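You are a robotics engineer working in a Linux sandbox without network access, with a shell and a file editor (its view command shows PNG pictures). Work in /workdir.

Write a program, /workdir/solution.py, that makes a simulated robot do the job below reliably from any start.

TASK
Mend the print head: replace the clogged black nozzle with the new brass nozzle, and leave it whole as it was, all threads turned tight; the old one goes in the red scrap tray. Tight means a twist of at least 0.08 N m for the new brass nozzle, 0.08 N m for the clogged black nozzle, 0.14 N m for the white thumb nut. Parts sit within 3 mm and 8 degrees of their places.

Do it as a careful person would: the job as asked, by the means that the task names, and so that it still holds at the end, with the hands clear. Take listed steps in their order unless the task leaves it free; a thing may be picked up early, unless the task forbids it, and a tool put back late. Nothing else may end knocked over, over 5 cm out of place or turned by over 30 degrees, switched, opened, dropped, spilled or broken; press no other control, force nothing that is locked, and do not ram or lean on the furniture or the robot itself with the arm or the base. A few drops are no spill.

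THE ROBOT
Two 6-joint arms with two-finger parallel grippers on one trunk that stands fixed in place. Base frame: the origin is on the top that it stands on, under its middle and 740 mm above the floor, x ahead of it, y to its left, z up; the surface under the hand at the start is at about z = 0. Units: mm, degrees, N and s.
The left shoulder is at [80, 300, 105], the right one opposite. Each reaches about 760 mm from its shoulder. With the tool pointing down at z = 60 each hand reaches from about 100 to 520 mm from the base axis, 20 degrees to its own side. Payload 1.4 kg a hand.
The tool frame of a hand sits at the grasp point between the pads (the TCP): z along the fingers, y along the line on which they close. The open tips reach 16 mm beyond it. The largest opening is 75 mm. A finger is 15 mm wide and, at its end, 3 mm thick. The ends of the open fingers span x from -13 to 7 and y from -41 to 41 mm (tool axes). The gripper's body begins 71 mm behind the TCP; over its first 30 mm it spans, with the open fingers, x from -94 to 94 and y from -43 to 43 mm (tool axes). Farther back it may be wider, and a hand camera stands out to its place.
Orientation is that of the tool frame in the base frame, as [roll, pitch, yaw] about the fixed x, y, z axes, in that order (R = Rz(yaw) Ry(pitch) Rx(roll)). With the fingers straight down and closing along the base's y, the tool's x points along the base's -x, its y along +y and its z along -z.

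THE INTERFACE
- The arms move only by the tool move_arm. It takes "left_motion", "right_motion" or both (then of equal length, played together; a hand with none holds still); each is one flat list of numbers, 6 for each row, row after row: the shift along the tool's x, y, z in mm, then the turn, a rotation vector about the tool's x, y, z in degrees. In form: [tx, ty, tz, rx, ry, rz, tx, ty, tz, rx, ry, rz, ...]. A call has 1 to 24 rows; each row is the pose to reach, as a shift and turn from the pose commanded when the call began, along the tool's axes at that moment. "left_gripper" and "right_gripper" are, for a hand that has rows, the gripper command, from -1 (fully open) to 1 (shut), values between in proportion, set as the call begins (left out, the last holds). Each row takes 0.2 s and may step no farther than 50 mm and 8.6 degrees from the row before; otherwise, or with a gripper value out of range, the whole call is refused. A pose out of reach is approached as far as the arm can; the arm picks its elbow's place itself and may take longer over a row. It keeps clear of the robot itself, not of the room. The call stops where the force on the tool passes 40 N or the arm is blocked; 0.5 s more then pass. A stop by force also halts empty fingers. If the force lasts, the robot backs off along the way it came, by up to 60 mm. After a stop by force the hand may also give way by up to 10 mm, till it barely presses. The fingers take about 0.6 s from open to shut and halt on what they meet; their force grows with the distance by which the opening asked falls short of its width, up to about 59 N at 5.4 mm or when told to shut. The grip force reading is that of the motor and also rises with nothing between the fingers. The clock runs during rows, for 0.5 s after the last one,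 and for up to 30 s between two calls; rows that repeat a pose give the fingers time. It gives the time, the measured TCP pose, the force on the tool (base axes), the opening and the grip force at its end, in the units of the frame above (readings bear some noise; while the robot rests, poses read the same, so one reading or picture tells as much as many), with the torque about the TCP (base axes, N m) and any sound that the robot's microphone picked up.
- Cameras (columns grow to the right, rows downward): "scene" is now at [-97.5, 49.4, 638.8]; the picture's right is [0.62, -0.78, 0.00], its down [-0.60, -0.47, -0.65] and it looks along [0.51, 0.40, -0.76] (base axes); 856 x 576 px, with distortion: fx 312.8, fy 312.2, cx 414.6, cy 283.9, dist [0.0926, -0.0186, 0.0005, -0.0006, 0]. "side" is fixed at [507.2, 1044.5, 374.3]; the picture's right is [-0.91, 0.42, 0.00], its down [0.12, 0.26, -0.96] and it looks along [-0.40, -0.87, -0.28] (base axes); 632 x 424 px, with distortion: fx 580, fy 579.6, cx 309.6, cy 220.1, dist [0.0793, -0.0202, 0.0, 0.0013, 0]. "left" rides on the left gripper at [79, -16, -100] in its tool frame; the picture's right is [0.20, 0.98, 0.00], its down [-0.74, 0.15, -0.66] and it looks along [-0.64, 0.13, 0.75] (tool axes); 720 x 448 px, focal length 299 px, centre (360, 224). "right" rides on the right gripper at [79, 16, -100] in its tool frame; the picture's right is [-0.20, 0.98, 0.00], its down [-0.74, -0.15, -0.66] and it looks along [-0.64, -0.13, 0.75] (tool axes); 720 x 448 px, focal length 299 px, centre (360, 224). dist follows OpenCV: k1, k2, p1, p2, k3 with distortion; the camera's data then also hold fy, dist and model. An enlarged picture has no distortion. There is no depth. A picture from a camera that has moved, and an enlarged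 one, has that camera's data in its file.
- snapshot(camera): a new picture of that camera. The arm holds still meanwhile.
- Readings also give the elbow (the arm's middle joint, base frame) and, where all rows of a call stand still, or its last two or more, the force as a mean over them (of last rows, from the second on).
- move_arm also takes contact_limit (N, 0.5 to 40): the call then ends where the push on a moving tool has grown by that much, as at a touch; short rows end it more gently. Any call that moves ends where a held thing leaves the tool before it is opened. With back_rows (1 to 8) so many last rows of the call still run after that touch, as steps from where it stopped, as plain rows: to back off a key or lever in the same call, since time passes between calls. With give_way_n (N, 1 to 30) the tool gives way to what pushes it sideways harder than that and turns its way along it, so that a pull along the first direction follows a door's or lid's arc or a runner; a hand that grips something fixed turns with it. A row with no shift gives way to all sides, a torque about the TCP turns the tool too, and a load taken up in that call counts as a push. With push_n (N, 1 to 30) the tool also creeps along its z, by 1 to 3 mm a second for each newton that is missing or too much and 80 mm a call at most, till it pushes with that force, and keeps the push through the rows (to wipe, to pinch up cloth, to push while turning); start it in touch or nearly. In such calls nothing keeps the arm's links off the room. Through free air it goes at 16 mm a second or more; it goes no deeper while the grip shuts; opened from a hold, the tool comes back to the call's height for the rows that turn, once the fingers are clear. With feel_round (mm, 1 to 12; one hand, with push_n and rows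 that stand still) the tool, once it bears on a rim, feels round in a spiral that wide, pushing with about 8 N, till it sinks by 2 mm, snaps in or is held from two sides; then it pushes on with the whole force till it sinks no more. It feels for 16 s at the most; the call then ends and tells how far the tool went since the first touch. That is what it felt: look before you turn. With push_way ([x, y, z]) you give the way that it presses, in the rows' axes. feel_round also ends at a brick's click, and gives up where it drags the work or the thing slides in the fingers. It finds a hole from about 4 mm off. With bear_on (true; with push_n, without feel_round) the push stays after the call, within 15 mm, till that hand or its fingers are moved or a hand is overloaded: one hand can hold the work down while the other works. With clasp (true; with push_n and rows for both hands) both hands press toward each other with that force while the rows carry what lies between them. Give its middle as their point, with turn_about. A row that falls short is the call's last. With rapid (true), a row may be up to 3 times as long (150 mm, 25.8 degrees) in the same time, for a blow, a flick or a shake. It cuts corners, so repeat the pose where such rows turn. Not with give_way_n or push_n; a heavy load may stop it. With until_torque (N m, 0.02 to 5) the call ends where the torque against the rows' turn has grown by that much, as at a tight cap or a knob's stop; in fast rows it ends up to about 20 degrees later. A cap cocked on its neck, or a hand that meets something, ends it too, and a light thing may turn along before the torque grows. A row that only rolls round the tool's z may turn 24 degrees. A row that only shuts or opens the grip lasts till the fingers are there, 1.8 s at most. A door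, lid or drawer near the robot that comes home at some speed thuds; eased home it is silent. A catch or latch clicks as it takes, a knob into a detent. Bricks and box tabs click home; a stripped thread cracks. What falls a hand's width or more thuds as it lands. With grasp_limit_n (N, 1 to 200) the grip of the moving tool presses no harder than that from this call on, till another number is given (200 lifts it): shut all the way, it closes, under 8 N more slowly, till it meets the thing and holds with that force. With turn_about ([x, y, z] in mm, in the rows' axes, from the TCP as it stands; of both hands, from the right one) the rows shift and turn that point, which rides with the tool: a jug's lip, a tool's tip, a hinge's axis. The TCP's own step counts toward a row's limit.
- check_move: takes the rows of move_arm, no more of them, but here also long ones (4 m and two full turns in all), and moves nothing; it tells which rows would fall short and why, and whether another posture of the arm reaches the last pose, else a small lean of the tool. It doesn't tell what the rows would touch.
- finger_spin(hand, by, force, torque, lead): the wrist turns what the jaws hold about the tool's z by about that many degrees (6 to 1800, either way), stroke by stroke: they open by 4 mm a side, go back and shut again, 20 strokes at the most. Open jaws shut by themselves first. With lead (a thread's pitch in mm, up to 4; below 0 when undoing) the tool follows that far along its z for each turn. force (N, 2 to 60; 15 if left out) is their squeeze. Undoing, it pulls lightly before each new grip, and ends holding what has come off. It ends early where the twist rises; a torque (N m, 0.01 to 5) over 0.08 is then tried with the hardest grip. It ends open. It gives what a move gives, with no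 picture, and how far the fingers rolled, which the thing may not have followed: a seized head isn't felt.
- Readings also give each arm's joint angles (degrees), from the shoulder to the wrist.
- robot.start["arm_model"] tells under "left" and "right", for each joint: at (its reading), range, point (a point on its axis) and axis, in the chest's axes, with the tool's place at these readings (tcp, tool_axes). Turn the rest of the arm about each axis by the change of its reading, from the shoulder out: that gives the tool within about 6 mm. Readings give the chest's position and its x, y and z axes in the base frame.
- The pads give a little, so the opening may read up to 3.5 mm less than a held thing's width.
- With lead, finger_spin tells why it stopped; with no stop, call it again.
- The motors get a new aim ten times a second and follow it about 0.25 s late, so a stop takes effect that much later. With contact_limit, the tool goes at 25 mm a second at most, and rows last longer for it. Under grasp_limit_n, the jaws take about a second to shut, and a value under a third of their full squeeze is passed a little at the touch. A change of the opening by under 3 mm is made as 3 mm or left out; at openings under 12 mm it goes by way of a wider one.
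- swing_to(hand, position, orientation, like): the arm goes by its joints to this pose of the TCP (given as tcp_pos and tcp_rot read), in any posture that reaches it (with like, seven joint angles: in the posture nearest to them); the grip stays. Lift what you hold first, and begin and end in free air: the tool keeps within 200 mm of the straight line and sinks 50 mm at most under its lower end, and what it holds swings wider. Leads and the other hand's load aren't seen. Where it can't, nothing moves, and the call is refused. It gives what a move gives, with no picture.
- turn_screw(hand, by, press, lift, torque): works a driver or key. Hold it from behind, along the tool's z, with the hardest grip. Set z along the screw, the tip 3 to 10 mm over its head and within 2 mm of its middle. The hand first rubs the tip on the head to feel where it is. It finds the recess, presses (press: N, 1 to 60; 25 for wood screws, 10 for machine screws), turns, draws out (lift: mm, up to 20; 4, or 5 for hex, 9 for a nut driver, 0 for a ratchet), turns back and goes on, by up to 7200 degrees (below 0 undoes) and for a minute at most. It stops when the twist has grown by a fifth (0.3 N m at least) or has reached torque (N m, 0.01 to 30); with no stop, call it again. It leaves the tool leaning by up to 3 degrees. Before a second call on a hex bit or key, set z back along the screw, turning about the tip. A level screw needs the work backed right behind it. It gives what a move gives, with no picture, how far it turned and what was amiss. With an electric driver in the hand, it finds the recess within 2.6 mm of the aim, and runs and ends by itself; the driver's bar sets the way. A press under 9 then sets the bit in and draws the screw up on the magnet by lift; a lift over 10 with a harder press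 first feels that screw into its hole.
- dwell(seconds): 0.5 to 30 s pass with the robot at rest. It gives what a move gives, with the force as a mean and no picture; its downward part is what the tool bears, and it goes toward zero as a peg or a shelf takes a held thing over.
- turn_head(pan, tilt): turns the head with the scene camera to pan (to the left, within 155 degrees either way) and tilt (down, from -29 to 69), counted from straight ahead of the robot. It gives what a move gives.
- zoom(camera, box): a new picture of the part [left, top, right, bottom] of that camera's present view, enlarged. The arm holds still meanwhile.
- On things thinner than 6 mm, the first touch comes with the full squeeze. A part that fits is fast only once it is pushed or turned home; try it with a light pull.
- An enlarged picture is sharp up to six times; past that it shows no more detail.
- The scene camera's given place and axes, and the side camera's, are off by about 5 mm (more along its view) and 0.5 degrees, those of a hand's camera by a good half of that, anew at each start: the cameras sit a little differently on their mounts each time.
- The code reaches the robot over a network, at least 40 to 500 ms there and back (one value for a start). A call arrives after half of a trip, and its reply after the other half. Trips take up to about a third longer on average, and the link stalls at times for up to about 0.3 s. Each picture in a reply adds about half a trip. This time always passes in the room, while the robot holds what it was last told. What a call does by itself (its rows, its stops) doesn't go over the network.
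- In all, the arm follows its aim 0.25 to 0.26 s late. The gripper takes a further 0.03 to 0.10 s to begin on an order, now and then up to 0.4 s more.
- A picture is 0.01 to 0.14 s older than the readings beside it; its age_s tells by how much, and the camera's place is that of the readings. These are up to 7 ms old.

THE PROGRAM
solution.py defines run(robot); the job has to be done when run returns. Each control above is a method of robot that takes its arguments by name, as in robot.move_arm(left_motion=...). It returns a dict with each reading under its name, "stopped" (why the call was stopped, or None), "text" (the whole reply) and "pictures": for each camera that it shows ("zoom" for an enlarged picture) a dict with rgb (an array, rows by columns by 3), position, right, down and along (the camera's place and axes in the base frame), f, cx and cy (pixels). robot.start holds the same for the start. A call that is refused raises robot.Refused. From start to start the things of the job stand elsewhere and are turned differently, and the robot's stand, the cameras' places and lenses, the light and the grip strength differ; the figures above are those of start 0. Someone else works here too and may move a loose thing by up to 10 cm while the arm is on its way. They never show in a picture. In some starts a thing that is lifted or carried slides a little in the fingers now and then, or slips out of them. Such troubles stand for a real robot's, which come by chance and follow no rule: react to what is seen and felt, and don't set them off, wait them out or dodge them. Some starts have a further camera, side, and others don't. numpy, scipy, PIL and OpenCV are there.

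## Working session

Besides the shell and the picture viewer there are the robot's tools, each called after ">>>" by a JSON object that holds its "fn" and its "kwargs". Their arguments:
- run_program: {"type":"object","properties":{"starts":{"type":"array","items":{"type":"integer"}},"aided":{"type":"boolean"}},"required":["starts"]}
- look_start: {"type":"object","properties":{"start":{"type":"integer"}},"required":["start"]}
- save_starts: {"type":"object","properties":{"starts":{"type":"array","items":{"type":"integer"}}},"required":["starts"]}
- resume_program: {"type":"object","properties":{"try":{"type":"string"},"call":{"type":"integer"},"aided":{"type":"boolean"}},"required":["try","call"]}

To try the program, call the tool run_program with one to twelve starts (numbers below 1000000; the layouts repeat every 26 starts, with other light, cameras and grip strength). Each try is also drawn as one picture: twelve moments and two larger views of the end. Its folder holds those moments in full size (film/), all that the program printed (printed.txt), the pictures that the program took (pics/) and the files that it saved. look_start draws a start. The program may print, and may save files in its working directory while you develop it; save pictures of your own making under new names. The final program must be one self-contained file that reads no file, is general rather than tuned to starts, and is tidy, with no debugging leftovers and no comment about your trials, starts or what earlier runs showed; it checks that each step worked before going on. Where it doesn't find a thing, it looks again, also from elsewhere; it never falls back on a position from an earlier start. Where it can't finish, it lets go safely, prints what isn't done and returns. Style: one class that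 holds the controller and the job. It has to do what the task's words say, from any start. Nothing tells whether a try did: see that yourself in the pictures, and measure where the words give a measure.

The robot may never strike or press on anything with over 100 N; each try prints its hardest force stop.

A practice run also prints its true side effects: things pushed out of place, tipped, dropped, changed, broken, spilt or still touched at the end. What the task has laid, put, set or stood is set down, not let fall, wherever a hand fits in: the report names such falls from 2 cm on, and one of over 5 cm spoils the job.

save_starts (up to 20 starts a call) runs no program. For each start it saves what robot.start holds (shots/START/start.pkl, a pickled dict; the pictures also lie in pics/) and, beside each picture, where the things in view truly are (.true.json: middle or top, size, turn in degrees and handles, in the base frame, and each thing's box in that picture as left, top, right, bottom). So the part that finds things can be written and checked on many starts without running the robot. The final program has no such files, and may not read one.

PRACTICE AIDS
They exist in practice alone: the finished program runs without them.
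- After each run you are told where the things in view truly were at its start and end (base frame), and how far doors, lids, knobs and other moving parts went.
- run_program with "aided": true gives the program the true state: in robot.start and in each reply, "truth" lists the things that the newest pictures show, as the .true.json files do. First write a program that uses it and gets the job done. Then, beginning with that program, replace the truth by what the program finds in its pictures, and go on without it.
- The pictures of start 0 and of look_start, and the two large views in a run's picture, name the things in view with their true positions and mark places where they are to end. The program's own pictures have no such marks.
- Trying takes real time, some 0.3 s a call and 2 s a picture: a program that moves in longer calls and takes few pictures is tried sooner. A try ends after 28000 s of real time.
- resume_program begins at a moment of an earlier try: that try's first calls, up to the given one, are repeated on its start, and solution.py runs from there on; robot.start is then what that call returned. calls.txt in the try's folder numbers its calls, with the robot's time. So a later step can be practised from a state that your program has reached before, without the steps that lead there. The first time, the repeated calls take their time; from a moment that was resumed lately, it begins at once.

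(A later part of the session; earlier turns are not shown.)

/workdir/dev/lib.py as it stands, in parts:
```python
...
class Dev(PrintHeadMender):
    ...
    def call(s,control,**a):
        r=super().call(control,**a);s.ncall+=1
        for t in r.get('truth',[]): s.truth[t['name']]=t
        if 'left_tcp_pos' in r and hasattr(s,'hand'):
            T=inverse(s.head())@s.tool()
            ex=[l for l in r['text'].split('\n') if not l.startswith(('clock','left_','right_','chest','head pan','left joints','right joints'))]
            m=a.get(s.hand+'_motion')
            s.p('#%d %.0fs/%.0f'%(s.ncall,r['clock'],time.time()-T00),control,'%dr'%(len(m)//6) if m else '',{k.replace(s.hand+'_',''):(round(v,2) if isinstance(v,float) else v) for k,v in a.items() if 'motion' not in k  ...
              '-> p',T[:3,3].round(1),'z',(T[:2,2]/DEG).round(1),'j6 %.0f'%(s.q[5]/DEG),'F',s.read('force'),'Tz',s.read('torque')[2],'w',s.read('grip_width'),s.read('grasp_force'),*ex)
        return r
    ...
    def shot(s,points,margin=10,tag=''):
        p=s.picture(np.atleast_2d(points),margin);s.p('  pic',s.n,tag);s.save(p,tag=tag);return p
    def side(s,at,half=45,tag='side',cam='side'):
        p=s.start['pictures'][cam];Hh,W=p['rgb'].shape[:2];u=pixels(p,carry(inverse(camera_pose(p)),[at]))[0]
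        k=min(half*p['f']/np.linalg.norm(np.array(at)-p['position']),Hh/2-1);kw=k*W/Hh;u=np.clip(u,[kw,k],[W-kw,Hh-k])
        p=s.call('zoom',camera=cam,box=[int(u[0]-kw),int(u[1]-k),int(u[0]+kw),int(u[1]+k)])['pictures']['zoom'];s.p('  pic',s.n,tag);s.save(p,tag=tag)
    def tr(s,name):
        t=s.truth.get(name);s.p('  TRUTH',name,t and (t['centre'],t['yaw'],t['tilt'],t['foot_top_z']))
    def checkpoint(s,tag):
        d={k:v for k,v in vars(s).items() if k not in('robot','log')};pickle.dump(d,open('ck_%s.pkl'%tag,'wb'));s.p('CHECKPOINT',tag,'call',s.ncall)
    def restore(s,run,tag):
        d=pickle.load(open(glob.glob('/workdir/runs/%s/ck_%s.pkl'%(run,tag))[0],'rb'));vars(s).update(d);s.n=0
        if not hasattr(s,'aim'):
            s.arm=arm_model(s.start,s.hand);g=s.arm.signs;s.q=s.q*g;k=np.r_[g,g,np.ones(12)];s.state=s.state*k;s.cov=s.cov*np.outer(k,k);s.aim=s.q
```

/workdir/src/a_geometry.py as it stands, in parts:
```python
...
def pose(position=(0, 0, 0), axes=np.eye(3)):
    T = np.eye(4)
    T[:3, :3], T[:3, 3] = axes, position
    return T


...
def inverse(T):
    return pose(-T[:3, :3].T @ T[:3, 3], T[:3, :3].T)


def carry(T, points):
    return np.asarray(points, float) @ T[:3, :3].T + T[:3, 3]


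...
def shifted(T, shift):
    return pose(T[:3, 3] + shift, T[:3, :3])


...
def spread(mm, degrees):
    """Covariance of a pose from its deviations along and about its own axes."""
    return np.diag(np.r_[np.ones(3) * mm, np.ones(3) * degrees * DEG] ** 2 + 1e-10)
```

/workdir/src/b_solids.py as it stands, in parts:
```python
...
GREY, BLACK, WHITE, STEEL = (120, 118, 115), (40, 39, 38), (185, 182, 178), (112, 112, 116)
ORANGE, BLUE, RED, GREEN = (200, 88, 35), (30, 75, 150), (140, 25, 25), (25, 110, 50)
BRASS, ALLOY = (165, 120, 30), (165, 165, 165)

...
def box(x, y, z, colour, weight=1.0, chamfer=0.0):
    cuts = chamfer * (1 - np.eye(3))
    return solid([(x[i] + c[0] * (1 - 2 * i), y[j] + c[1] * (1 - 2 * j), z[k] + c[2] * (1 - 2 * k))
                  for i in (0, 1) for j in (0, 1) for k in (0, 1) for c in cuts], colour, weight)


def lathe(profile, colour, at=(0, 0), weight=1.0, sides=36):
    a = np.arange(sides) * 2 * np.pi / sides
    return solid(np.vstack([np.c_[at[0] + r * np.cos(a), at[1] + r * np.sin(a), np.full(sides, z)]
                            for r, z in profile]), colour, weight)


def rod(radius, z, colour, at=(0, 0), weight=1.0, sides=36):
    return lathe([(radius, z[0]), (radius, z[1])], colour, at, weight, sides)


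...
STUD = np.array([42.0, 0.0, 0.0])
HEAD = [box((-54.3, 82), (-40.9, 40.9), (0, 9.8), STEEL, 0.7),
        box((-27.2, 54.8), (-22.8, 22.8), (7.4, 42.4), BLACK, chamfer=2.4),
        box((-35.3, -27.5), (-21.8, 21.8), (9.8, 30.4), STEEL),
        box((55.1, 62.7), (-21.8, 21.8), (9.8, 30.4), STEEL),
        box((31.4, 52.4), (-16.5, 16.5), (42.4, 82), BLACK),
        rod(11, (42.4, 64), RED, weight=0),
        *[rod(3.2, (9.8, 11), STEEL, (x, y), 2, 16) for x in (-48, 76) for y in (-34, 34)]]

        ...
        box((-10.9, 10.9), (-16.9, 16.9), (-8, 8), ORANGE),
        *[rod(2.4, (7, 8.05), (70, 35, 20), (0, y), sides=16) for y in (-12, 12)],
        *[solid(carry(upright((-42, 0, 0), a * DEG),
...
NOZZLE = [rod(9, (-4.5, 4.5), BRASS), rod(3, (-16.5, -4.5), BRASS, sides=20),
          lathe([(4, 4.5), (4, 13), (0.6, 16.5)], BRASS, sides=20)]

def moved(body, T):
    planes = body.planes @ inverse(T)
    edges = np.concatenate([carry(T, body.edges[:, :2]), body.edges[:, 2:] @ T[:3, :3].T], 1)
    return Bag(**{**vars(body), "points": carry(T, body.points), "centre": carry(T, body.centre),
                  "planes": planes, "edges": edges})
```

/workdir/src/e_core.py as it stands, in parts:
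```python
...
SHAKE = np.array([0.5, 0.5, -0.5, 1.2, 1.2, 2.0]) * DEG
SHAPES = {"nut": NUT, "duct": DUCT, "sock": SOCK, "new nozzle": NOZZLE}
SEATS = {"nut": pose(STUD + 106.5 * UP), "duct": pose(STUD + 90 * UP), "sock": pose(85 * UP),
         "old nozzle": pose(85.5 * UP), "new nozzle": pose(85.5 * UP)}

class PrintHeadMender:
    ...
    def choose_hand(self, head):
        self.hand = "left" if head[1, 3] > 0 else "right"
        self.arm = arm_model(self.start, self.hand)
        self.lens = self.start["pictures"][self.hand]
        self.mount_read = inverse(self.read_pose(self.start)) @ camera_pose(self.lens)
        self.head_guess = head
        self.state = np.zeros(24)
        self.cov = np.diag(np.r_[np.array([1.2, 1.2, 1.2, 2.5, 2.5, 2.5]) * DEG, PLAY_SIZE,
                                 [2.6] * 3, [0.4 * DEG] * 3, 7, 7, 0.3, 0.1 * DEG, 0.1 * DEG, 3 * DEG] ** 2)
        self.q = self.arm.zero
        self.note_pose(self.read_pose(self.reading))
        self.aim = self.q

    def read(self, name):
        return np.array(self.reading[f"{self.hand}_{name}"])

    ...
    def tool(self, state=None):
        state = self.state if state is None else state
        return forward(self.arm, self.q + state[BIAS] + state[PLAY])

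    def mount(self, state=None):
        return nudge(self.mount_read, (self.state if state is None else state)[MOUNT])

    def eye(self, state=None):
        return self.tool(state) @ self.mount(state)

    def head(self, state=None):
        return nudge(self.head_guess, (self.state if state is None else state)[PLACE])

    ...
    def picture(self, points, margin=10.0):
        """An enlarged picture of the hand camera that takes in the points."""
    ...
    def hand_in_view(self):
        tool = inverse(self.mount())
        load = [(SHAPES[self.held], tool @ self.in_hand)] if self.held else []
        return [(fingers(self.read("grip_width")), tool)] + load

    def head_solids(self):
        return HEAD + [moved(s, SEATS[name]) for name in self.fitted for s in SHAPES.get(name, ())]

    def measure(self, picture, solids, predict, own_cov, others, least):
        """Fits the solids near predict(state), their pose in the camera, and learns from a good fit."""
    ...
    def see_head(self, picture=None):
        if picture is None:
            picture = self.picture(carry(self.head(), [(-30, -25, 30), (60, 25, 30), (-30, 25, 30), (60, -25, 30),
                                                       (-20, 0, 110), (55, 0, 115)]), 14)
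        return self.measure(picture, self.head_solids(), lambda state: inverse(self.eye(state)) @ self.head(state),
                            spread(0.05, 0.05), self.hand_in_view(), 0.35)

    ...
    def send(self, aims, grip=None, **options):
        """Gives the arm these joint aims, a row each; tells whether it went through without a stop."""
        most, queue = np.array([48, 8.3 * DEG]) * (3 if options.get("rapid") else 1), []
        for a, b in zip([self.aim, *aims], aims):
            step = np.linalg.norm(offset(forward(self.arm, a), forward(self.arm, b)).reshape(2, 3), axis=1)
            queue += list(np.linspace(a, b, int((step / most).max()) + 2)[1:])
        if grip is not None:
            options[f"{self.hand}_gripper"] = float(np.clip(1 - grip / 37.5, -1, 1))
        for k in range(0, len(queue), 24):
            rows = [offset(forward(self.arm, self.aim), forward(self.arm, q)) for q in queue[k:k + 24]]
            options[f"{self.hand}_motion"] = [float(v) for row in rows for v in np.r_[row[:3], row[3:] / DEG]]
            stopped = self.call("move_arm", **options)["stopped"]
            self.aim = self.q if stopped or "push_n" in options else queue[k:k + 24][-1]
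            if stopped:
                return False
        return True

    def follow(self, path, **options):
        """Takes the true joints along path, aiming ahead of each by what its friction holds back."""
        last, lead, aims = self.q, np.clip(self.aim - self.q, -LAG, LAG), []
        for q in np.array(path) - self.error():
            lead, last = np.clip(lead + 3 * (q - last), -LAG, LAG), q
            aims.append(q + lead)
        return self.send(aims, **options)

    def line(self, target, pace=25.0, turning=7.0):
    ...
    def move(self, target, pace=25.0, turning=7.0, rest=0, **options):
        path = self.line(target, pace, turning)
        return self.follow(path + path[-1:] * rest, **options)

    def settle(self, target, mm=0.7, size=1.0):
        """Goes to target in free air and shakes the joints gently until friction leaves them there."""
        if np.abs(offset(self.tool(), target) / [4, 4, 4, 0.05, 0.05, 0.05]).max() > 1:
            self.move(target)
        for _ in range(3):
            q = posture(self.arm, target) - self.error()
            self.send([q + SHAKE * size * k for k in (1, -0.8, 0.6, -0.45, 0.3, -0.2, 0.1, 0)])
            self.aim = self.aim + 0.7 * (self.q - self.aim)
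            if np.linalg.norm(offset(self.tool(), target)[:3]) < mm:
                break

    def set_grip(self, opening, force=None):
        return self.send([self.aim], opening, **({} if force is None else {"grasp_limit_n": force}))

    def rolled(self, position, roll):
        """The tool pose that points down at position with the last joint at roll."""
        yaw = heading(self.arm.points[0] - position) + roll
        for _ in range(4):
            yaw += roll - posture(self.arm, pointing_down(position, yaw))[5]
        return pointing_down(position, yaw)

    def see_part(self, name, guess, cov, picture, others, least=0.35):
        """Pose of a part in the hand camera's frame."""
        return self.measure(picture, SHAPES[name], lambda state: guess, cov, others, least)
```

View /workdir/v/a.png

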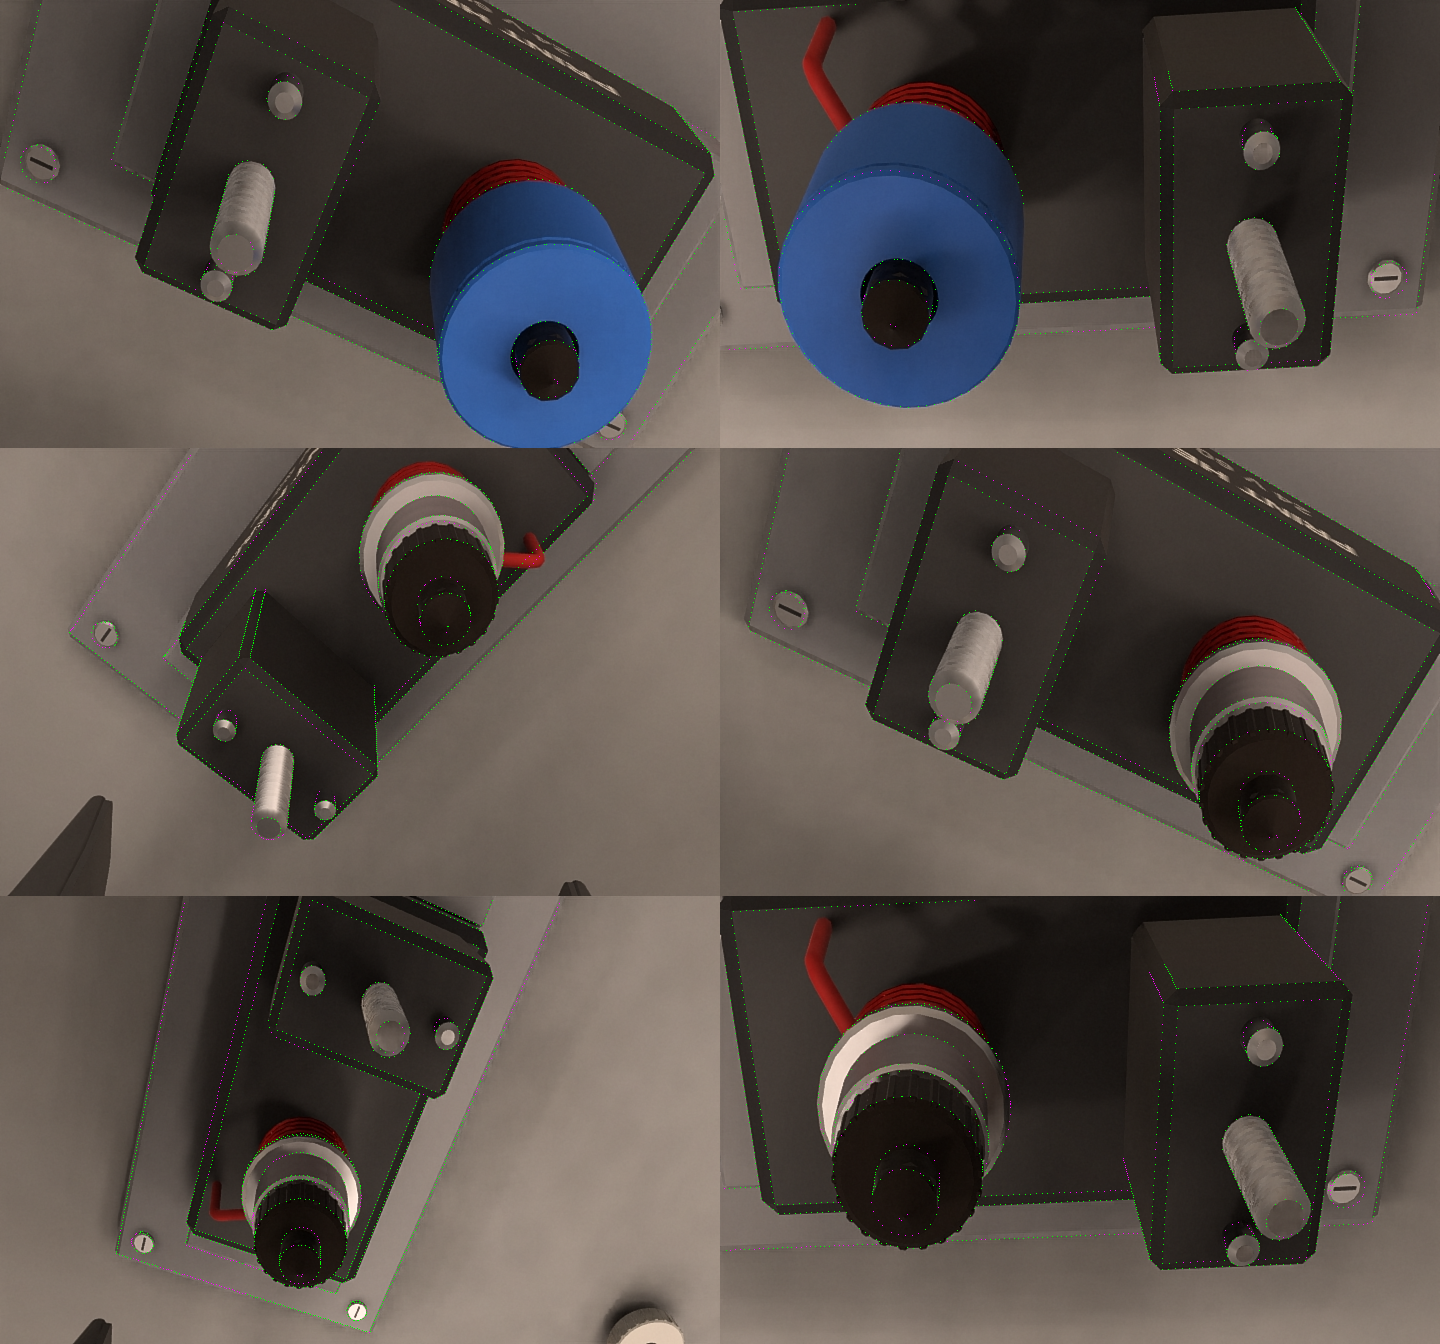

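```bash
cd /workdir && python3 - <<'E'
s=open('src/b_solids.py').read()
s=s.replace('''        box((31.4, 52.4), (-16.5, 16.5), (42.4, 82), BLACK),
        rod(11, (42.4, 64), RED, weight=0),
''','''        box((31, 53), (-17, 17), (40, 82), BLACK, chamfer=1.5),
        lathe([(3.05, 82), (3.05, 105.6), (2, 107)], ALLOY, STUD, 2, 24),
        *[lathe([(2.05, 82), (2.05, 87), (1.1, 88)], ALLOY, (42, y), 1, 16) for y in (-12, 12)],
        rod(11, (42.4, 64), RED, weight=0), rod(13, (64, 65.5), ALLOY), rod(9.9, (65.5, 79), ALLOY),
''')
a=s.index('SOCK = ');b=s.index('def moved')
s=s[:a]+'''SOCK = [rod(14, (-19, 8), BLUE), rod(4.4, (7, 8.05), (15, 20, 35), sides=20)]
NEW_NOZZLE, OLD_NOZZLE = ([rod(9.05, (-5, 5), colour), lathe([(2.2, -15), (3, -14), (3, -5)], colour, sides=20),
                           lathe([(3.9, 5), (3.9, 14), (0.6, 18)], colour, sides=20)] for colour in (BRASS, SOOT))


'''+s[b:]
s=s.replace("BRASS, ALLOY = (165, 120, 30), (165, 165, 165)","BRASS, ALLOY, SOOT = (165, 120, 30), (165, 165, 165), (42, 35, 30)")
s=s.replace("        *[rod(2.4, (7, 8.05), (70, 35, 20), (0, y), sides=16) for y in (-12, 12)],","        *[rod(r, (7, 8.05), (70, 35, 20), (0, y), sides=16) for r, y in ((2.4, -12), (3.5, 0), (2.4, 12))],")
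open('src/b_solids.py','w').write(s)
s=open('src/e_core.py').read()
s=s.replace('"new nozzle": NOZZLE}','"old nozzle": OLD_NOZZLE, "new nozzle": NEW_NOZZLE}').replace('pose(85.5 * UP)','pose(84 * UP)')
open('src/e_core.py','w').write(s)
E
cat > solution.py <<'E'
import sys;sys.path.insert(0,'/workdir/dev')
from lib import *
def run(robot):
    s=Dev(robot);s.restore('017_start1','bare');z=84;name='old nozzle'
    c=s.head()[:3,3];s.set_grip(30);s.move(s.rolled(c+UP*122,0));s.see_head();s.fitted.remove(name)
    def look():
        nonlocal z,c
        p=s.picture(carry(s.head(),[(-20,-25,30),(60,25,30),(-20,25,30),(60,-25,30),(0,0,115)]),10)
        H=inverse(s.eye())@s.head();o=s.hand_in_view()
        s.measure(p,HEAD,lambda st:inverse(s.eye(st))@s.head(st),spread(.05,.05),o+[(SHAPES[name],H@pose(z*UP))],.35);H=inverse(s.eye())@s.head();c=s.head()[:3,3]
        f=s.see_part(name,H@pose(z*UP),spread([.3,.3,2.5],.5),p,s.hand_in_view()+[(s.head_solids(),H)]);P=(inverse(H)@f.pose)[:3,3];z=P[2];s.p('NOZ',P);s.tr('clogged black nozzle')
    s.move(s.rolled(c+UP*122,-105*DEG),turning=16,rapid=True);s.see_head();c=s.head()[:3,3]
    for i in range(16):
        s.move(s.rolled(c+UP*(z+11.3),-105*DEG),turning=16,rapid=True);s.set_grip(0,30)
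        if i==0:
            for k in range(1,8): s.send([s.aim+np.r_[0,0,0,0,0,1.]*DEG]);s.p('lead',(s.aim-s.q)[5]/DEG)
        s.move(s.rolled(c+UP*(z+12),105*DEG),turning=12,rapid=True);z0=z
        z1=s.tool()[2,3];s.move(shifted(s.tool(),UP*3),pace=1.5,rest=1)
        look()
        if s.tool()[2,3]>z1+1.8: break
        s.move(pose(c+UP*(z+11.3),s.tool()[:3,:3]))
        s.set_grip(30)
    s.side(c+UP*85,30);s.move(s.rolled(c+UP*125,105*DEG),pace=5);s.side(c+UP*90,30)
    s.in_hand=pose([0,0,11.3],np.diag([1,-1,-1.]));s.held=name
    for r in (105,30,-40):
        s.move(s.rolled(c+UP*125,r*DEG),turning=14,rapid=True);s.see_head();s.shot([c+UP*79],20,'hole');s.shot(carry(s.tool(),[(0,0,8)]),22,'held')
    s.checkpoint('oldout')
E
```

```text
(no output)
```

>>> {"fn": "resume_program", "kwargs": {"try": "017_start1", "call": 198, "aided": true}}

```text
start 1: the program ran to its end; ended at 307 s after 32 calls; force stops 1, the hardest at 42 N; side effects: none; picture: runs/018_start1/film.png
truly, at the start (base frame, mm): fan duct middle [287.0, 317.0, 90.0], turned -135.0 degrees; new brass nozzle middle [132.0, 200.0, 9.0], turned -22.0 degrees; heater sock middle [299.0, 329.0, 80.0], turned -135.0 degrees; white thumb nut middle [269.0, 299.0, 105.0], turned -135.0 degrees; clogged black nozzle middle [299.0, 329.0, 86.0], turned -135.0 degrees; red scrap tray inside top [433.0, 566.0, 4.0], turned -145.0 degrees; print head leaflet middle [527.0, 148.0, 133.0], turned -132.0 degrees; brass brush middle [194.0, -363.0, 9.0], turned -123.0 degrees; red scrap tray middle [433.0, 566.0, 14.0], turned -145.0 degrees; nozzle stand middle [156.0, 114.0, 9.0], turned -128.0 degrees
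truly, at the end (base frame, mm): fan duct middle [365.0, 482.0, 5.0], turned -149.0 degrees; new brass nozzle middle [132.0, 200.0, 9.0], turned -22.0 degrees; heater sock middle [263.0, 504.0, 14.0], turned -95.0 degrees; white thumb nut middle [229.0, 439.0, 7.0], turned 142.0 degrees; clogged black nozzle middle [299.0, 329.0, 86.0], turned -59.0 degrees; red scrap tray inside top [433.0, 566.0, 4.0], turned -145.0 degrees; brass brush middle [194.0, -363.0, 9.0], turned -123.0 degrees; nozzle stand middle [156.0, 114.0, 9.0], turned -128.0 degrees; print head leaflet middle [527.0, 148.0, 133.0], turned -132.0 degrees; red scrap tray middle [433.0, 566.0, 14.0], turned -145.0 degrees
```

```bash
cd /workdir && dev/lg | grep -v -e "{'gripper" -e 'grasp_limit' -e 'pic.*look' -e see_part -e ' 14r' | cut -c1-150
```

```text
/workdir/runs/018_start1
#200 283s/77 17r -> p [3.1 1.4 120.1] z [-0.1 0.2] j6 4 F [-4.8 -0.9 -2.8] Tz 0.02 w 30.4 0.2
 pic 0 see_head score 0.74 n 727 surprise [0.5 0.3 -0.1 0 -0.1 -0.6]
#202 285s/80 8r {'rapid': True} -> p [4 -1.8 119.5] z [0.4 -0.2] j6 -100 F [3.5 -1.9 2 ] Tz 0.05 w 30.4 0.0
 pic 1 see_head score 0.64 n 702 surprise [-1.5 -0.1 0.5 0 0.2 -0.2]
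#204 287s/81 1r {'rapid': True} -> p [7.3 -5.3 105 ] z [1.1 -1.3] j6 -102 F [-4.1 -1.2 0.4] Tz 0.02 w 30.4 0.1 stops so far: 1, the hardest at 42 N st
#206 289s/83 1r -> p [4.1 1.2 105.3] z [0.3 0.1] j6 -102 F [4.2 1.4 2.8] Tz -0.12 w 6.4 38.8 stops so far: 1, the hardest at 42 N
lead 1.1375550070032192
#207 290s/84 1r -> p [3.2 0.2 105.4] z [0.3 0.1] j6 -102 F [-3.3 -2 -0.4] Tz -0.17 w 6.4 38.6 stops so far: 1, the hardest at 42 N
lead 1.9943191869385974
#208 290s/85 1r -> p [3.3 0.2 105.3] z [0.3 0.2] j6 -101 F [-2 -0.9 0 ] Tz -0.16 w 6.4 38.8 stops so far: 1, the hardest at 42 N
lead 1.9435264293016323
#209 291s/86 1r -> p [3.3 0.3 105.3] z [0.3 0.3] j6 -100 F [-1.8 0.5 -0.6] Tz -0.11 w 6.4 39.2 stops so far: 1, the hardest at 42 N
lead 2.1747834507278783
#210 292s/87 1r -> p [3.5 0.3 105.4] z [0.2 0.5] j6 -99 F [1.3 0.5 0.3] Tz -0.15 w 6.4 39.4 stops so far: 1, the hardest at 42 N
lead 1.904576144731534
#211 293s/87 1r -> p [3.5 0.1 105.4] z [0 0.7] j6 -98 F [6.8 -1.6 3.1] Tz -0.18 w 6.4 39.1 stops so far: 1, the hardest at 42 N
lead 2.2352195781610282
#212 293s/88 1r -> p [3.9 0.6 105.2] z [-0.1 0.7] j6 -97 F [0.5 1.3 -1.2] Tz -0.18 w 6.4 38.7 stops so far: 1, the hardest at 42 N
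lead 1.9619702134436874
#213 298s/93 18r {'rapid': True} -> p [1.1 0.3 102.3] z [-0.6 0.6] j6 106 F [-2.1 3 19.9] Tz -0.08 w 6.4 39.3 stops so far: 1, the hardest at 42 N
#214 299s/95 3r -> p [1 0.5 105.1] z [-0.5 0.6] j6 107 F [-4.1 -0.8 0 ] Tz 0.11 w 6.4 39.3 stops so far: 1, the hardest at 42 N
NOZ [0 0.11 84.63]
 TRUTH clogged black nozzle ([299.0, 329.0, 86.0], -62.0, 0, [69.0, 102.0])
 pic 4 side
#217 302s/99 4r -> p [0.2 -0.9 123.2] z [0 -0.6] j6 108 F [-1 -0.2 -0.4] Tz -0.01 w 0.0 39.1 stops so far: 1, the hardest at 42 N stopped in row 4 (le
 pic 5 side
#219 302s/100 1r {'rapid': True} -> p [-0.1 -0.4 124.8] z [-0.1 -0.1] j6 108 F [0.8 -1.2 -3.3] Tz -0.08 w 0.0 39.0 stops so far: 1, the hardest at 42 
 pic 6 see_head score 0.58 n 836 surprise [-1.3 -0.2 0.3 0 0.2 0.1]
 pic 7 hole
 pic 8 held
#223 305s/103 6r {'rapid': True} -> p [-1.3 2.3 125.6] z [-0.3 0.3] j6 35 F [-5 -0.8 -3 ] Tz 0.06 w 0.0 39.1 stops so far: 1, the hardest at 42 N
 pic 9 see_head score 0.69 n 763 surprise [0.9 -0.2 -0.3 0 -0.2 -0.4]
 pic 10 hole
 pic 11 held
#227 307s/106 6r {'rapid': True} -> p [1.7 -0.2 125.2] z [0.2 0 ] j6 -35 F [5 0.5 2.4] Tz 0.07 w 0.0 39.0 stops so far: 1, the hardest at 42 N
 pic 12 see_head score 0.68 n 938 surprise [0.2 -0.5 0 -0.1 0 -0.4]
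 pic 13 hole
 pic 14 held
CHECKPOINT oldout call 230
```

```bash
cd /workdir && python3 - <<'E'
s=open('src/e_core.py').read()
s=s.replace('''            if stopped:
                return False
        return True
''','''            if stopped:
                self.aim_doubt = 10.0
                return False
        return True

    def learn_aim(self, lead, doubt):
        """In free air, the joints show where the arm is really aimed."""
        share = self.aim_doubt / (self.aim_doubt + doubt)
        self.aim = self.aim + share * (self.q + lead - self.aim)
        self.aim_doubt = (1 - share) * self.aim_doubt + 0.1
''')
s=s.replace('''        return self.send(aims, **options)
''','''        done = self.send(aims, **options)
        if done and not self.touching:
            self.learn_aim(lead, 1.0)
        return done
''')
s=s.replace("            self.aim = self.aim + 0.7 * (self.q - self.aim)\n","            self.learn_aim(0, 0.15)\n")
s=s.replace("        self.aim = self.q\n","        self.aim, self.aim_doubt, self.touching = self.q, 0.5, False\n",1)
open('src/e_core.py','w').write(s)
s=open('dev/lib.py').read()
s+="        if not hasattr(s,'aim_doubt'): s.aim_doubt=10;s.touching=False\n"
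s=s.replace("if not l.startswith(('clock',","if not l.startswith(('stops so far','clock',")
open('dev/lib.py','w').write(s)
s=open('solution.py').read()
s=s.replace("s.see_head();c=s.head()[:3,3]\n    for i","s.see_head();c=s.head()[:3,3];s.settle(s.rolled(c+UP*120,-105*DEG));s.move(s.rolled(c+UP*95.3,-105*DEG),pace=5,contact_limit=12)\n    for i")
s=s.replace("        s.move(s.rolled(c+UP*(z+11.3),-105*DEG),turning=16,rapid=True);s.set_grip(0,30)","        if i: s.move(s.rolled(c+UP*(z+11.3),-105*DEG),turning=16,rapid=True)\n        s.set_grip(0,30);s.touching=True")
s=s.replace("        s.set_grip(30)\n","        s.set_grip(30);s.touching=False\n").replace("    s.side(c+UP*85,30);","    s.touching=False;s.side(c+UP*85,30);")
open('solution.py','w').write(s)
E
```

```text
(no output)
```

>>> {"fn": "resume_program", "kwargs": {"try": "017_start1", "call": 198, "aided": true}}

```text
start 1: the program ran to its end; ended at 375 s after 70 calls; force stops 0; side effects: hot worn is still touched; picture: runs/019_start1/film.png
truly, at the start (base frame, mm): fan duct middle [287.0, 317.0, 90.0], turned -135.0 degrees; new brass nozzle middle [132.0, 200.0, 9.0], turned -22.0 degrees; heater sock middle [299.0, 329.0, 80.0], turned -135.0 degrees; white thumb nut middle [269.0, 299.0, 105.0], turned -135.0 degrees; clogged black nozzle middle [299.0, 329.0, 86.0], turned -135.0 degrees; red scrap tray inside top [433.0, 566.0, 4.0], turned -145.0 degrees; print head leaflet middle [527.0, 148.0, 133.0], turned -132.0 degrees; brass brush middle [194.0, -363.0, 9.0], turned -123.0 degrees; red scrap tray middle [433.0, 566.0, 14.0], turned -145.0 degrees; nozzle stand middle [156.0, 114.0, 9.0], turned -128.0 degrees
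truly, at the end (base frame, mm): fan duct middle [365.0, 482.0, 5.0], turned -149.0 degrees; new brass nozzle middle [132.0, 200.0, 9.0], turned -22.0 degrees; heater sock middle [263.0, 504.0, 14.0], turned -95.0 degrees; white thumb nut middle [229.0, 439.0, 7.0], turned 142.0 degrees; clogged black nozzle middle [298.0, 330.0, 115.0], turned 123.0 degrees; red scrap tray inside top [433.0, 566.0, 4.0], turned -145.0 degrees; brass brush middle [194.0, -363.0, 9.0], turned -123.0 degrees; nozzle stand middle [156.0, 114.0, 9.0], turned -128.0 degrees; print head leaflet middle [527.0, 148.0, 133.0], turned -132.0 degrees; red scrap tray middle [433.0, 566.0, 14.0], turned -145.0 degrees
```

```bash
cd /workdir && dev/lg | grep -v -e "{'gripper" -e 'grasp_limit' -e 'pic.*look' -e see_part -e TRUTH| cut -c1-120
```

```text
/workdir/runs/019_start1
#200 283s/4 17r -> p [3.1 1.4 120.1] z [-0.1 0.2] j6 4 F [-4.8 -0.9 -2.8] Tz 0.02 w 30.4 0.2
 pic 0 see_head score 0.73 n 728 surprise [0.5 0.3 -0.1 0 -0.1 -0.6]
#202 285s/6 8r {'rapid': True} -> p [1.6 -2.7 121 ] z [0.3 -0.3] j6 -100 F [3.5 -1.3 2 ] Tz 0.05 w 30.4 0.0
 pic 1 see_head score 0.65 n 703 surprise [-1.4 -0.3 0.5 0 0.2 -0.2]
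#204 288s/8 8r -> p [-1.7 -1.6 120.4] z [-0.3 -0.5] j6 -104 F [-0.8 0.2 0.8] Tz 0.08 w 30.4 0.1
#205 290s/9 8r -> p [-1.1 -0.6 120.2] z [-0.3 -0.4] j6 -102 F [0.4 -0.5 0.7] Tz 0.02 w 30.4 0.1
#206 292s/10 8r -> p [-0.1 -0.2 120.2] z [-0.2 -0.1] j6 -102 F [-1.8 0.4 -1.2] Tz -0.05 w 30.4 0.0
#207 294s/11 5r {'contact_limit': 12} -> p [0.3 -0.4 94.6] z [0 0.2] j6 -102 F [-1.4 0.3 1.3] Tz -0.06 w 30.4 0.0
#209 296s/12 1r -> p [0.5 1.3 94.2] z [0.2 0.3] j6 -102 F [-7.2 1.5 -0.7] Tz -0.37 w 20.0 31.7
lead 1.6771580106047137
#210 297s/13 1r -> p [0 0.6 93.9] z [0.3 0.3] j6 -102 F [-1.9 0.8 -0.3] Tz -0.38 w 20.0 31.6
lead 2.6358074413633457
#211 297s/13 1r -> p [0 0.3 93.9] z [0.3 0.4] j6 -102 F [0.4 1.4 -0.2] Tz -0.54 w 20.0 31.5
lead 3.5959947253032865
#212 298s/14 1r -> p [-0.1 0.4 93.9] z [0.3 0.3] j6 -102 F [-0.9 1.8 -1.2] Tz -0.64 w 20.0 31.4
lead 4.582197633797355
#213 299s/14 1r -> p [0 0.3 93.9] z [0.2 0.5] j6 -101 F [1 1.1 -0.6] Tz -0.7 w 20.0 32.1
lead 4.646608948812539
#214 300s/15 1r -> p [0.4 0.3 94 ] z [0 0.4] j6 -100 F [4.2 1.8 -0.4] Tz -0.72 w 20.0 31.7
lead 4.8146831558880425
#215 300s/15 1r -> p [0.8 0.8 94.2] z [-0.2 0.5] j6 -99 F [1.5 2.8 0.3] Tz -0.75 w 20.0 32.3
lead 4.4487729295655845
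#216 304s/18 18r {'rapid': True} -> p [2.1 2.5 94.7] z [-0.2 0.8] j6 105 F [5 -0.3 -2.1] Tz -0.32 w 18.4 32.2
#217 306s/19 3r -> p [1.2 3 95.3] z [-0.2 0.8] j6 106 F [-5.5 -2.8 -12.3] Tz 0.18 w 16.8 28.9
NOZ [0 -0.13 84.3 ]
#219 307s/22 1r -> p [0.6 2.6 95 ] z [0.1 1.1] j6 106 F [2.5 -5.2 0.7] Tz 0.11 w 16.8 29.5
#221 312s/25 13r {'rapid': True} -> p [0.8 -1.5 95.1] z [0 -0.1] j6 -102 F [3 -0.6 1.7] Tz 0.06 w 30.0 0.0
#223 317s/29 18r {'rapid': True} -> p [0.6 0.2 95.7] z [-0.2 0 ] j6 105 F [3.7 1 0.4] Tz -0.1 w 16.8 29.6
#224 318s/30 3r -> p [0.4 0.4 96.1] z [0 -0.2] j6 106 F [-5.3 -2.3 -11.5] Tz 0.11 w 16.8 29.8
NOZ [0.01 0.03 84.76]
#226 320s/32 1r -> p [0 -0.1 95.7] z [-0.1 -0.2] j6 106 F [4.7 1.7 0.8] Tz 0.08 w 16.8 29.6
#228 324s/35 14r {'rapid': True} -> p [1.7 -1.8 96.4] z [0.1 0.2] j6 -99 F [3.6 -0.6 1.1] Tz 0.07 w 29.6 0.1
#230 330s/41 18r {'rapid': True} -> p [0.5 0.1 96.6] z [-0.4 -0.1] j6 105 F [2.8 1.4 3.2] Tz -0.06 w 16.8 29.7
#231 331s/42 3r -> p [0.3 0 97.3] z [-0.2 -0.7] j6 106 F [-5.8 -2.9 -14.8] Tz 0.11 w 16.8 29.9
NOZ [0.02 0.2 85.09]
#233 332s/44 1r -> p [0.4 0 96.6] z [-0.2 -0.8] j6 105 F [1.1 0.1 0.8] Tz 0.06 w 16.8 29.9
#235 336s/46 13r {'rapid': True} -> p [2 -1.5 95.4] z [0.1 0 ] j6 -100 F [2.6 -1.2 0.9] Tz 0.04 w 29.6 0.0
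#237 342s/51 18r {'rapid': True} -> p [0.2 -0.2 96.1] z [-0.1 -0.5] j6 104 F [3.7 1 0.2] Tz -0.07 w 16.8 30.5
#238 343s/52 3r -> p [0 0.2 96.6] z [0.3 -1.1] j6 104 F [-6.6 -2.3 -13.6] Tz 0.08 w 16.8 30.6
NOZ [-0.02 0.08 84.87]
#240 344s/55 1r -> p [0.7 0.7 95.9] z [0.3 -1.2] j6 104 F [-2.2 1.7 0.5] Tz 0.02 w 16.8 30.8
#242 348s/57 13r {'rapid': True} -> p [1.4 -0.4 96 ] z [0.2 0 ] j6 -100 F [3.9 -2.2 1.7] Tz 0.07 w 29.6 0.1
#244 354s/62 18r {'rapid': True} -> p [-0.1 -1 95.7] z [-0.3 -0.7] j6 104 F [0.8 0.5 0 ] Tz -0.12 w 16.8 29.8
#245 355s/63 3r -> p [-0.6 -1.2 96.3] z [-0.2 -1 ] j6 103 F [-4.6 -1.9 -12.3] Tz 0.07 w 16.8 29.6
NOZ [-0.08 -0.01 86.88]
#247 356s/65 1r -> p [0.3 -0.2 96.5] z [0 -1.4] j6 103 F [-7 -2.5 -12.2] Tz 0.1 w 16.8 29.8
#249 361s/68 13r {'rapid': True} -> p [1.9 -0.1 97.8] z [-0.2 0 ] j6 -100 F [3.2 -2 1.5] Tz 0.07 w 29.6 0.1
#251 366s/74 18r {'rapid': True} -> p [0.3 -0.1 99 ] z [-0.2 -0.3] j6 104 F [3 2.5 1.2] Tz -0.06 w 16.8 29.7
#252 368s/75 3r -> p [-0.3 0.3 103.1] z [-0.3 -0.2] j6 103 F [-3.4 -0.7 -4.9] Tz 0.05 w 16.8 29.7
NOZ [-0.54 -0.03 91.92]
 pic 14 side
#255 370s/78 5r -> p [-0.4 2.5 124.7] z [-0.3 0.1] j6 106 F [-0.7 0.9 -3.2] Tz -0.08 w 16.8 29.5
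 pic 15 side
#257 370s/79 1r {'rapid': True} -> p [0.2 0.8 125.1] z [0.2 -0.1] j6 106 F [-2.6 -1.7 -2.9] Tz -0.09 w 16.8 29.5
 pic 16 see_head score 0.61 n 832 surprise [-1 -0.7 -0.2 -0.1 0.1 0.2]
 pic 17 hole
 pic 18 held
#261 373s/82 6r {'rapid': True} -> p [-1.3 2.6 126.1] z [-0.4 0.3] j6 34 F [-6.1 -0.7 -3.3] Tz 0.06 w 16.8 29.8
 pic 19 see_head score 0.71 n 750 surprise [0.2 0 -0.1 0 -0.1 -0.2]
 pic 20 hole
 pic 21 held
#265 375s/86 6r {'rapid': True} -> p [1.1 0.1 124.4] z [0.3 -0.3] j6 -36 F [6 -0.3 1.1] Tz 0.01 w 16.8 29.3
 pic 22 see_head score 0.67 n 938 surprise [0.2 -0.3 0.1 -0.1 0 -0.4]
 pic 23 hole
 pic 24 held
CHECKPOINT oldout call 268
```

```bash
cd /workdir
cat > solution.py <<'E'
import sys;sys.path.insert(0,'/workdir/dev')
from lib import *
def run(robot):
    s=Dev(robot);s.restore('019_start1','oldout');name='old nozzle';c=s.head()[:3,3]
    p=s.picture(carry(s.tool(),[(0,0,10)]),22);g=inverse(s.mount())@s.in_hand
    f=s.see_part(name,g,spread([1,1,1.],[2,2,.1]),p,s.hand_in_view()[:1]);s.in_hand=s.mount()@f.pose;s.p('INHAND',s.in_hand[:3,3],s.in_hand[:3,2]/DEG)
    def part(z,r):
        T=s.rolled(c+UP*(z+11.3),r*DEG);P=T@s.in_hand;return shifted(T,c+UP*z-P[:3,3])
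    s.move(part(110,100),turning=14,rapid=True);s.see_head();c=s.head()[:3,3];s.settle(part(99,100));s.side(c+UP*88,25)
    s.touching=True
    for z in (95,93,91,89,87,85):
        s.move(part(z,100),pace=1);s.p('part',(inverse(s.head())@s.tool()@s.in_hand)[:3,3]);s.tr('clogged black nozzle')
    s.side(c+UP*88,25);s.move(part(88,100));s.set_grip(30);s.touching=False;s.side(c+UP*88,25);s.tr('clogged black nozzle')
    s.checkpoint('oldloose');z=88
    for i in range(8):
        s.move(s.rolled(c+UP*(z+12.3),105*DEG),turning=16,rapid=True);s.set_grip(0,14);s.touching=True
        s.move(s.rolled(c+UP*(z+11),90*DEG));done=not s.move(s.rolled(c+UP*(z+10.5),-105*DEG),until_torque=.15);s.tr('clogged black nozzle')
        if done: break
        s.set_grip(30);s.touching=False;z=max(84,z-.64)
    s.checkpoint('oldtight')
    for F in (14,30,59):
        s.set_grip(0,F)
        for k in range(5): s.send([s.aim-np.r_[0,0,0,0,0,1.2]*DEG]);s.p('lead',(s.aim-s.q)[5]/DEG);s.tr('clogged black nozzle')
E
```

```text
(no output)
```

>>> {"fn": "resume_program", "kwargs": {"try": "019_start1", "call": 268, "aided": true}}

```text
start 1: the program ran to its end; ended at 526 s after 82 calls; force stops 0; side effects: none; picture: runs/020_start1/film.png
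truly, at the start (base frame, mm): fan duct middle [287.0, 317.0, 90.0], turned -135.0 degrees; new brass nozzle middle [132.0, 200.0, 9.0], turned -22.0 degrees; heater sock middle [299.0, 329.0, 80.0], turned -135.0 degrees; white thumb nut middle [269.0, 299.0, 105.0], turned -135.0 degrees; clogged black nozzle middle [299.0, 329.0, 86.0], turned -135.0 degrees; red scrap tray inside top [433.0, 566.0, 4.0], turned -145.0 degrees; print head leaflet middle [527.0, 148.0, 133.0], turned -132.0 degrees; brass brush middle [194.0, -363.0, 9.0], turned -123.0 degrees; red scrap tray middle [433.0, 566.0, 14.0], turned -145.0 degrees; nozzle stand middle [156.0, 114.0, 9.0], turned -128.0 degrees
truly, at the end (base frame, mm): fan duct middle [365.0, 482.0, 5.0], turned -149.0 degrees; new brass nozzle middle [132.0, 200.0, 9.0], turned -22.0 degrees; heater sock middle [263.0, 504.0, 14.0], turned -95.0 degrees; white thumb nut middle [226.0, 459.0, 7.0], turned 128.0 degrees; clogged black nozzle middle [131.0, 423.0, 9.0], turned 15.0 degrees; red scrap tray inside top [433.0, 566.0, 4.0], turned -145.0 degrees; brass brush middle [194.0, -363.0, 9.0], turned -123.0 degrees; nozzle stand middle [156.0, 114.0, 9.0], turned -128.0 degrees; print head leaflet middle [527.0, 148.0, 133.0], turned -132.0 degrees; red scrap tray middle [433.0, 566.0, 14.0], turned -145.0 degrees
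```

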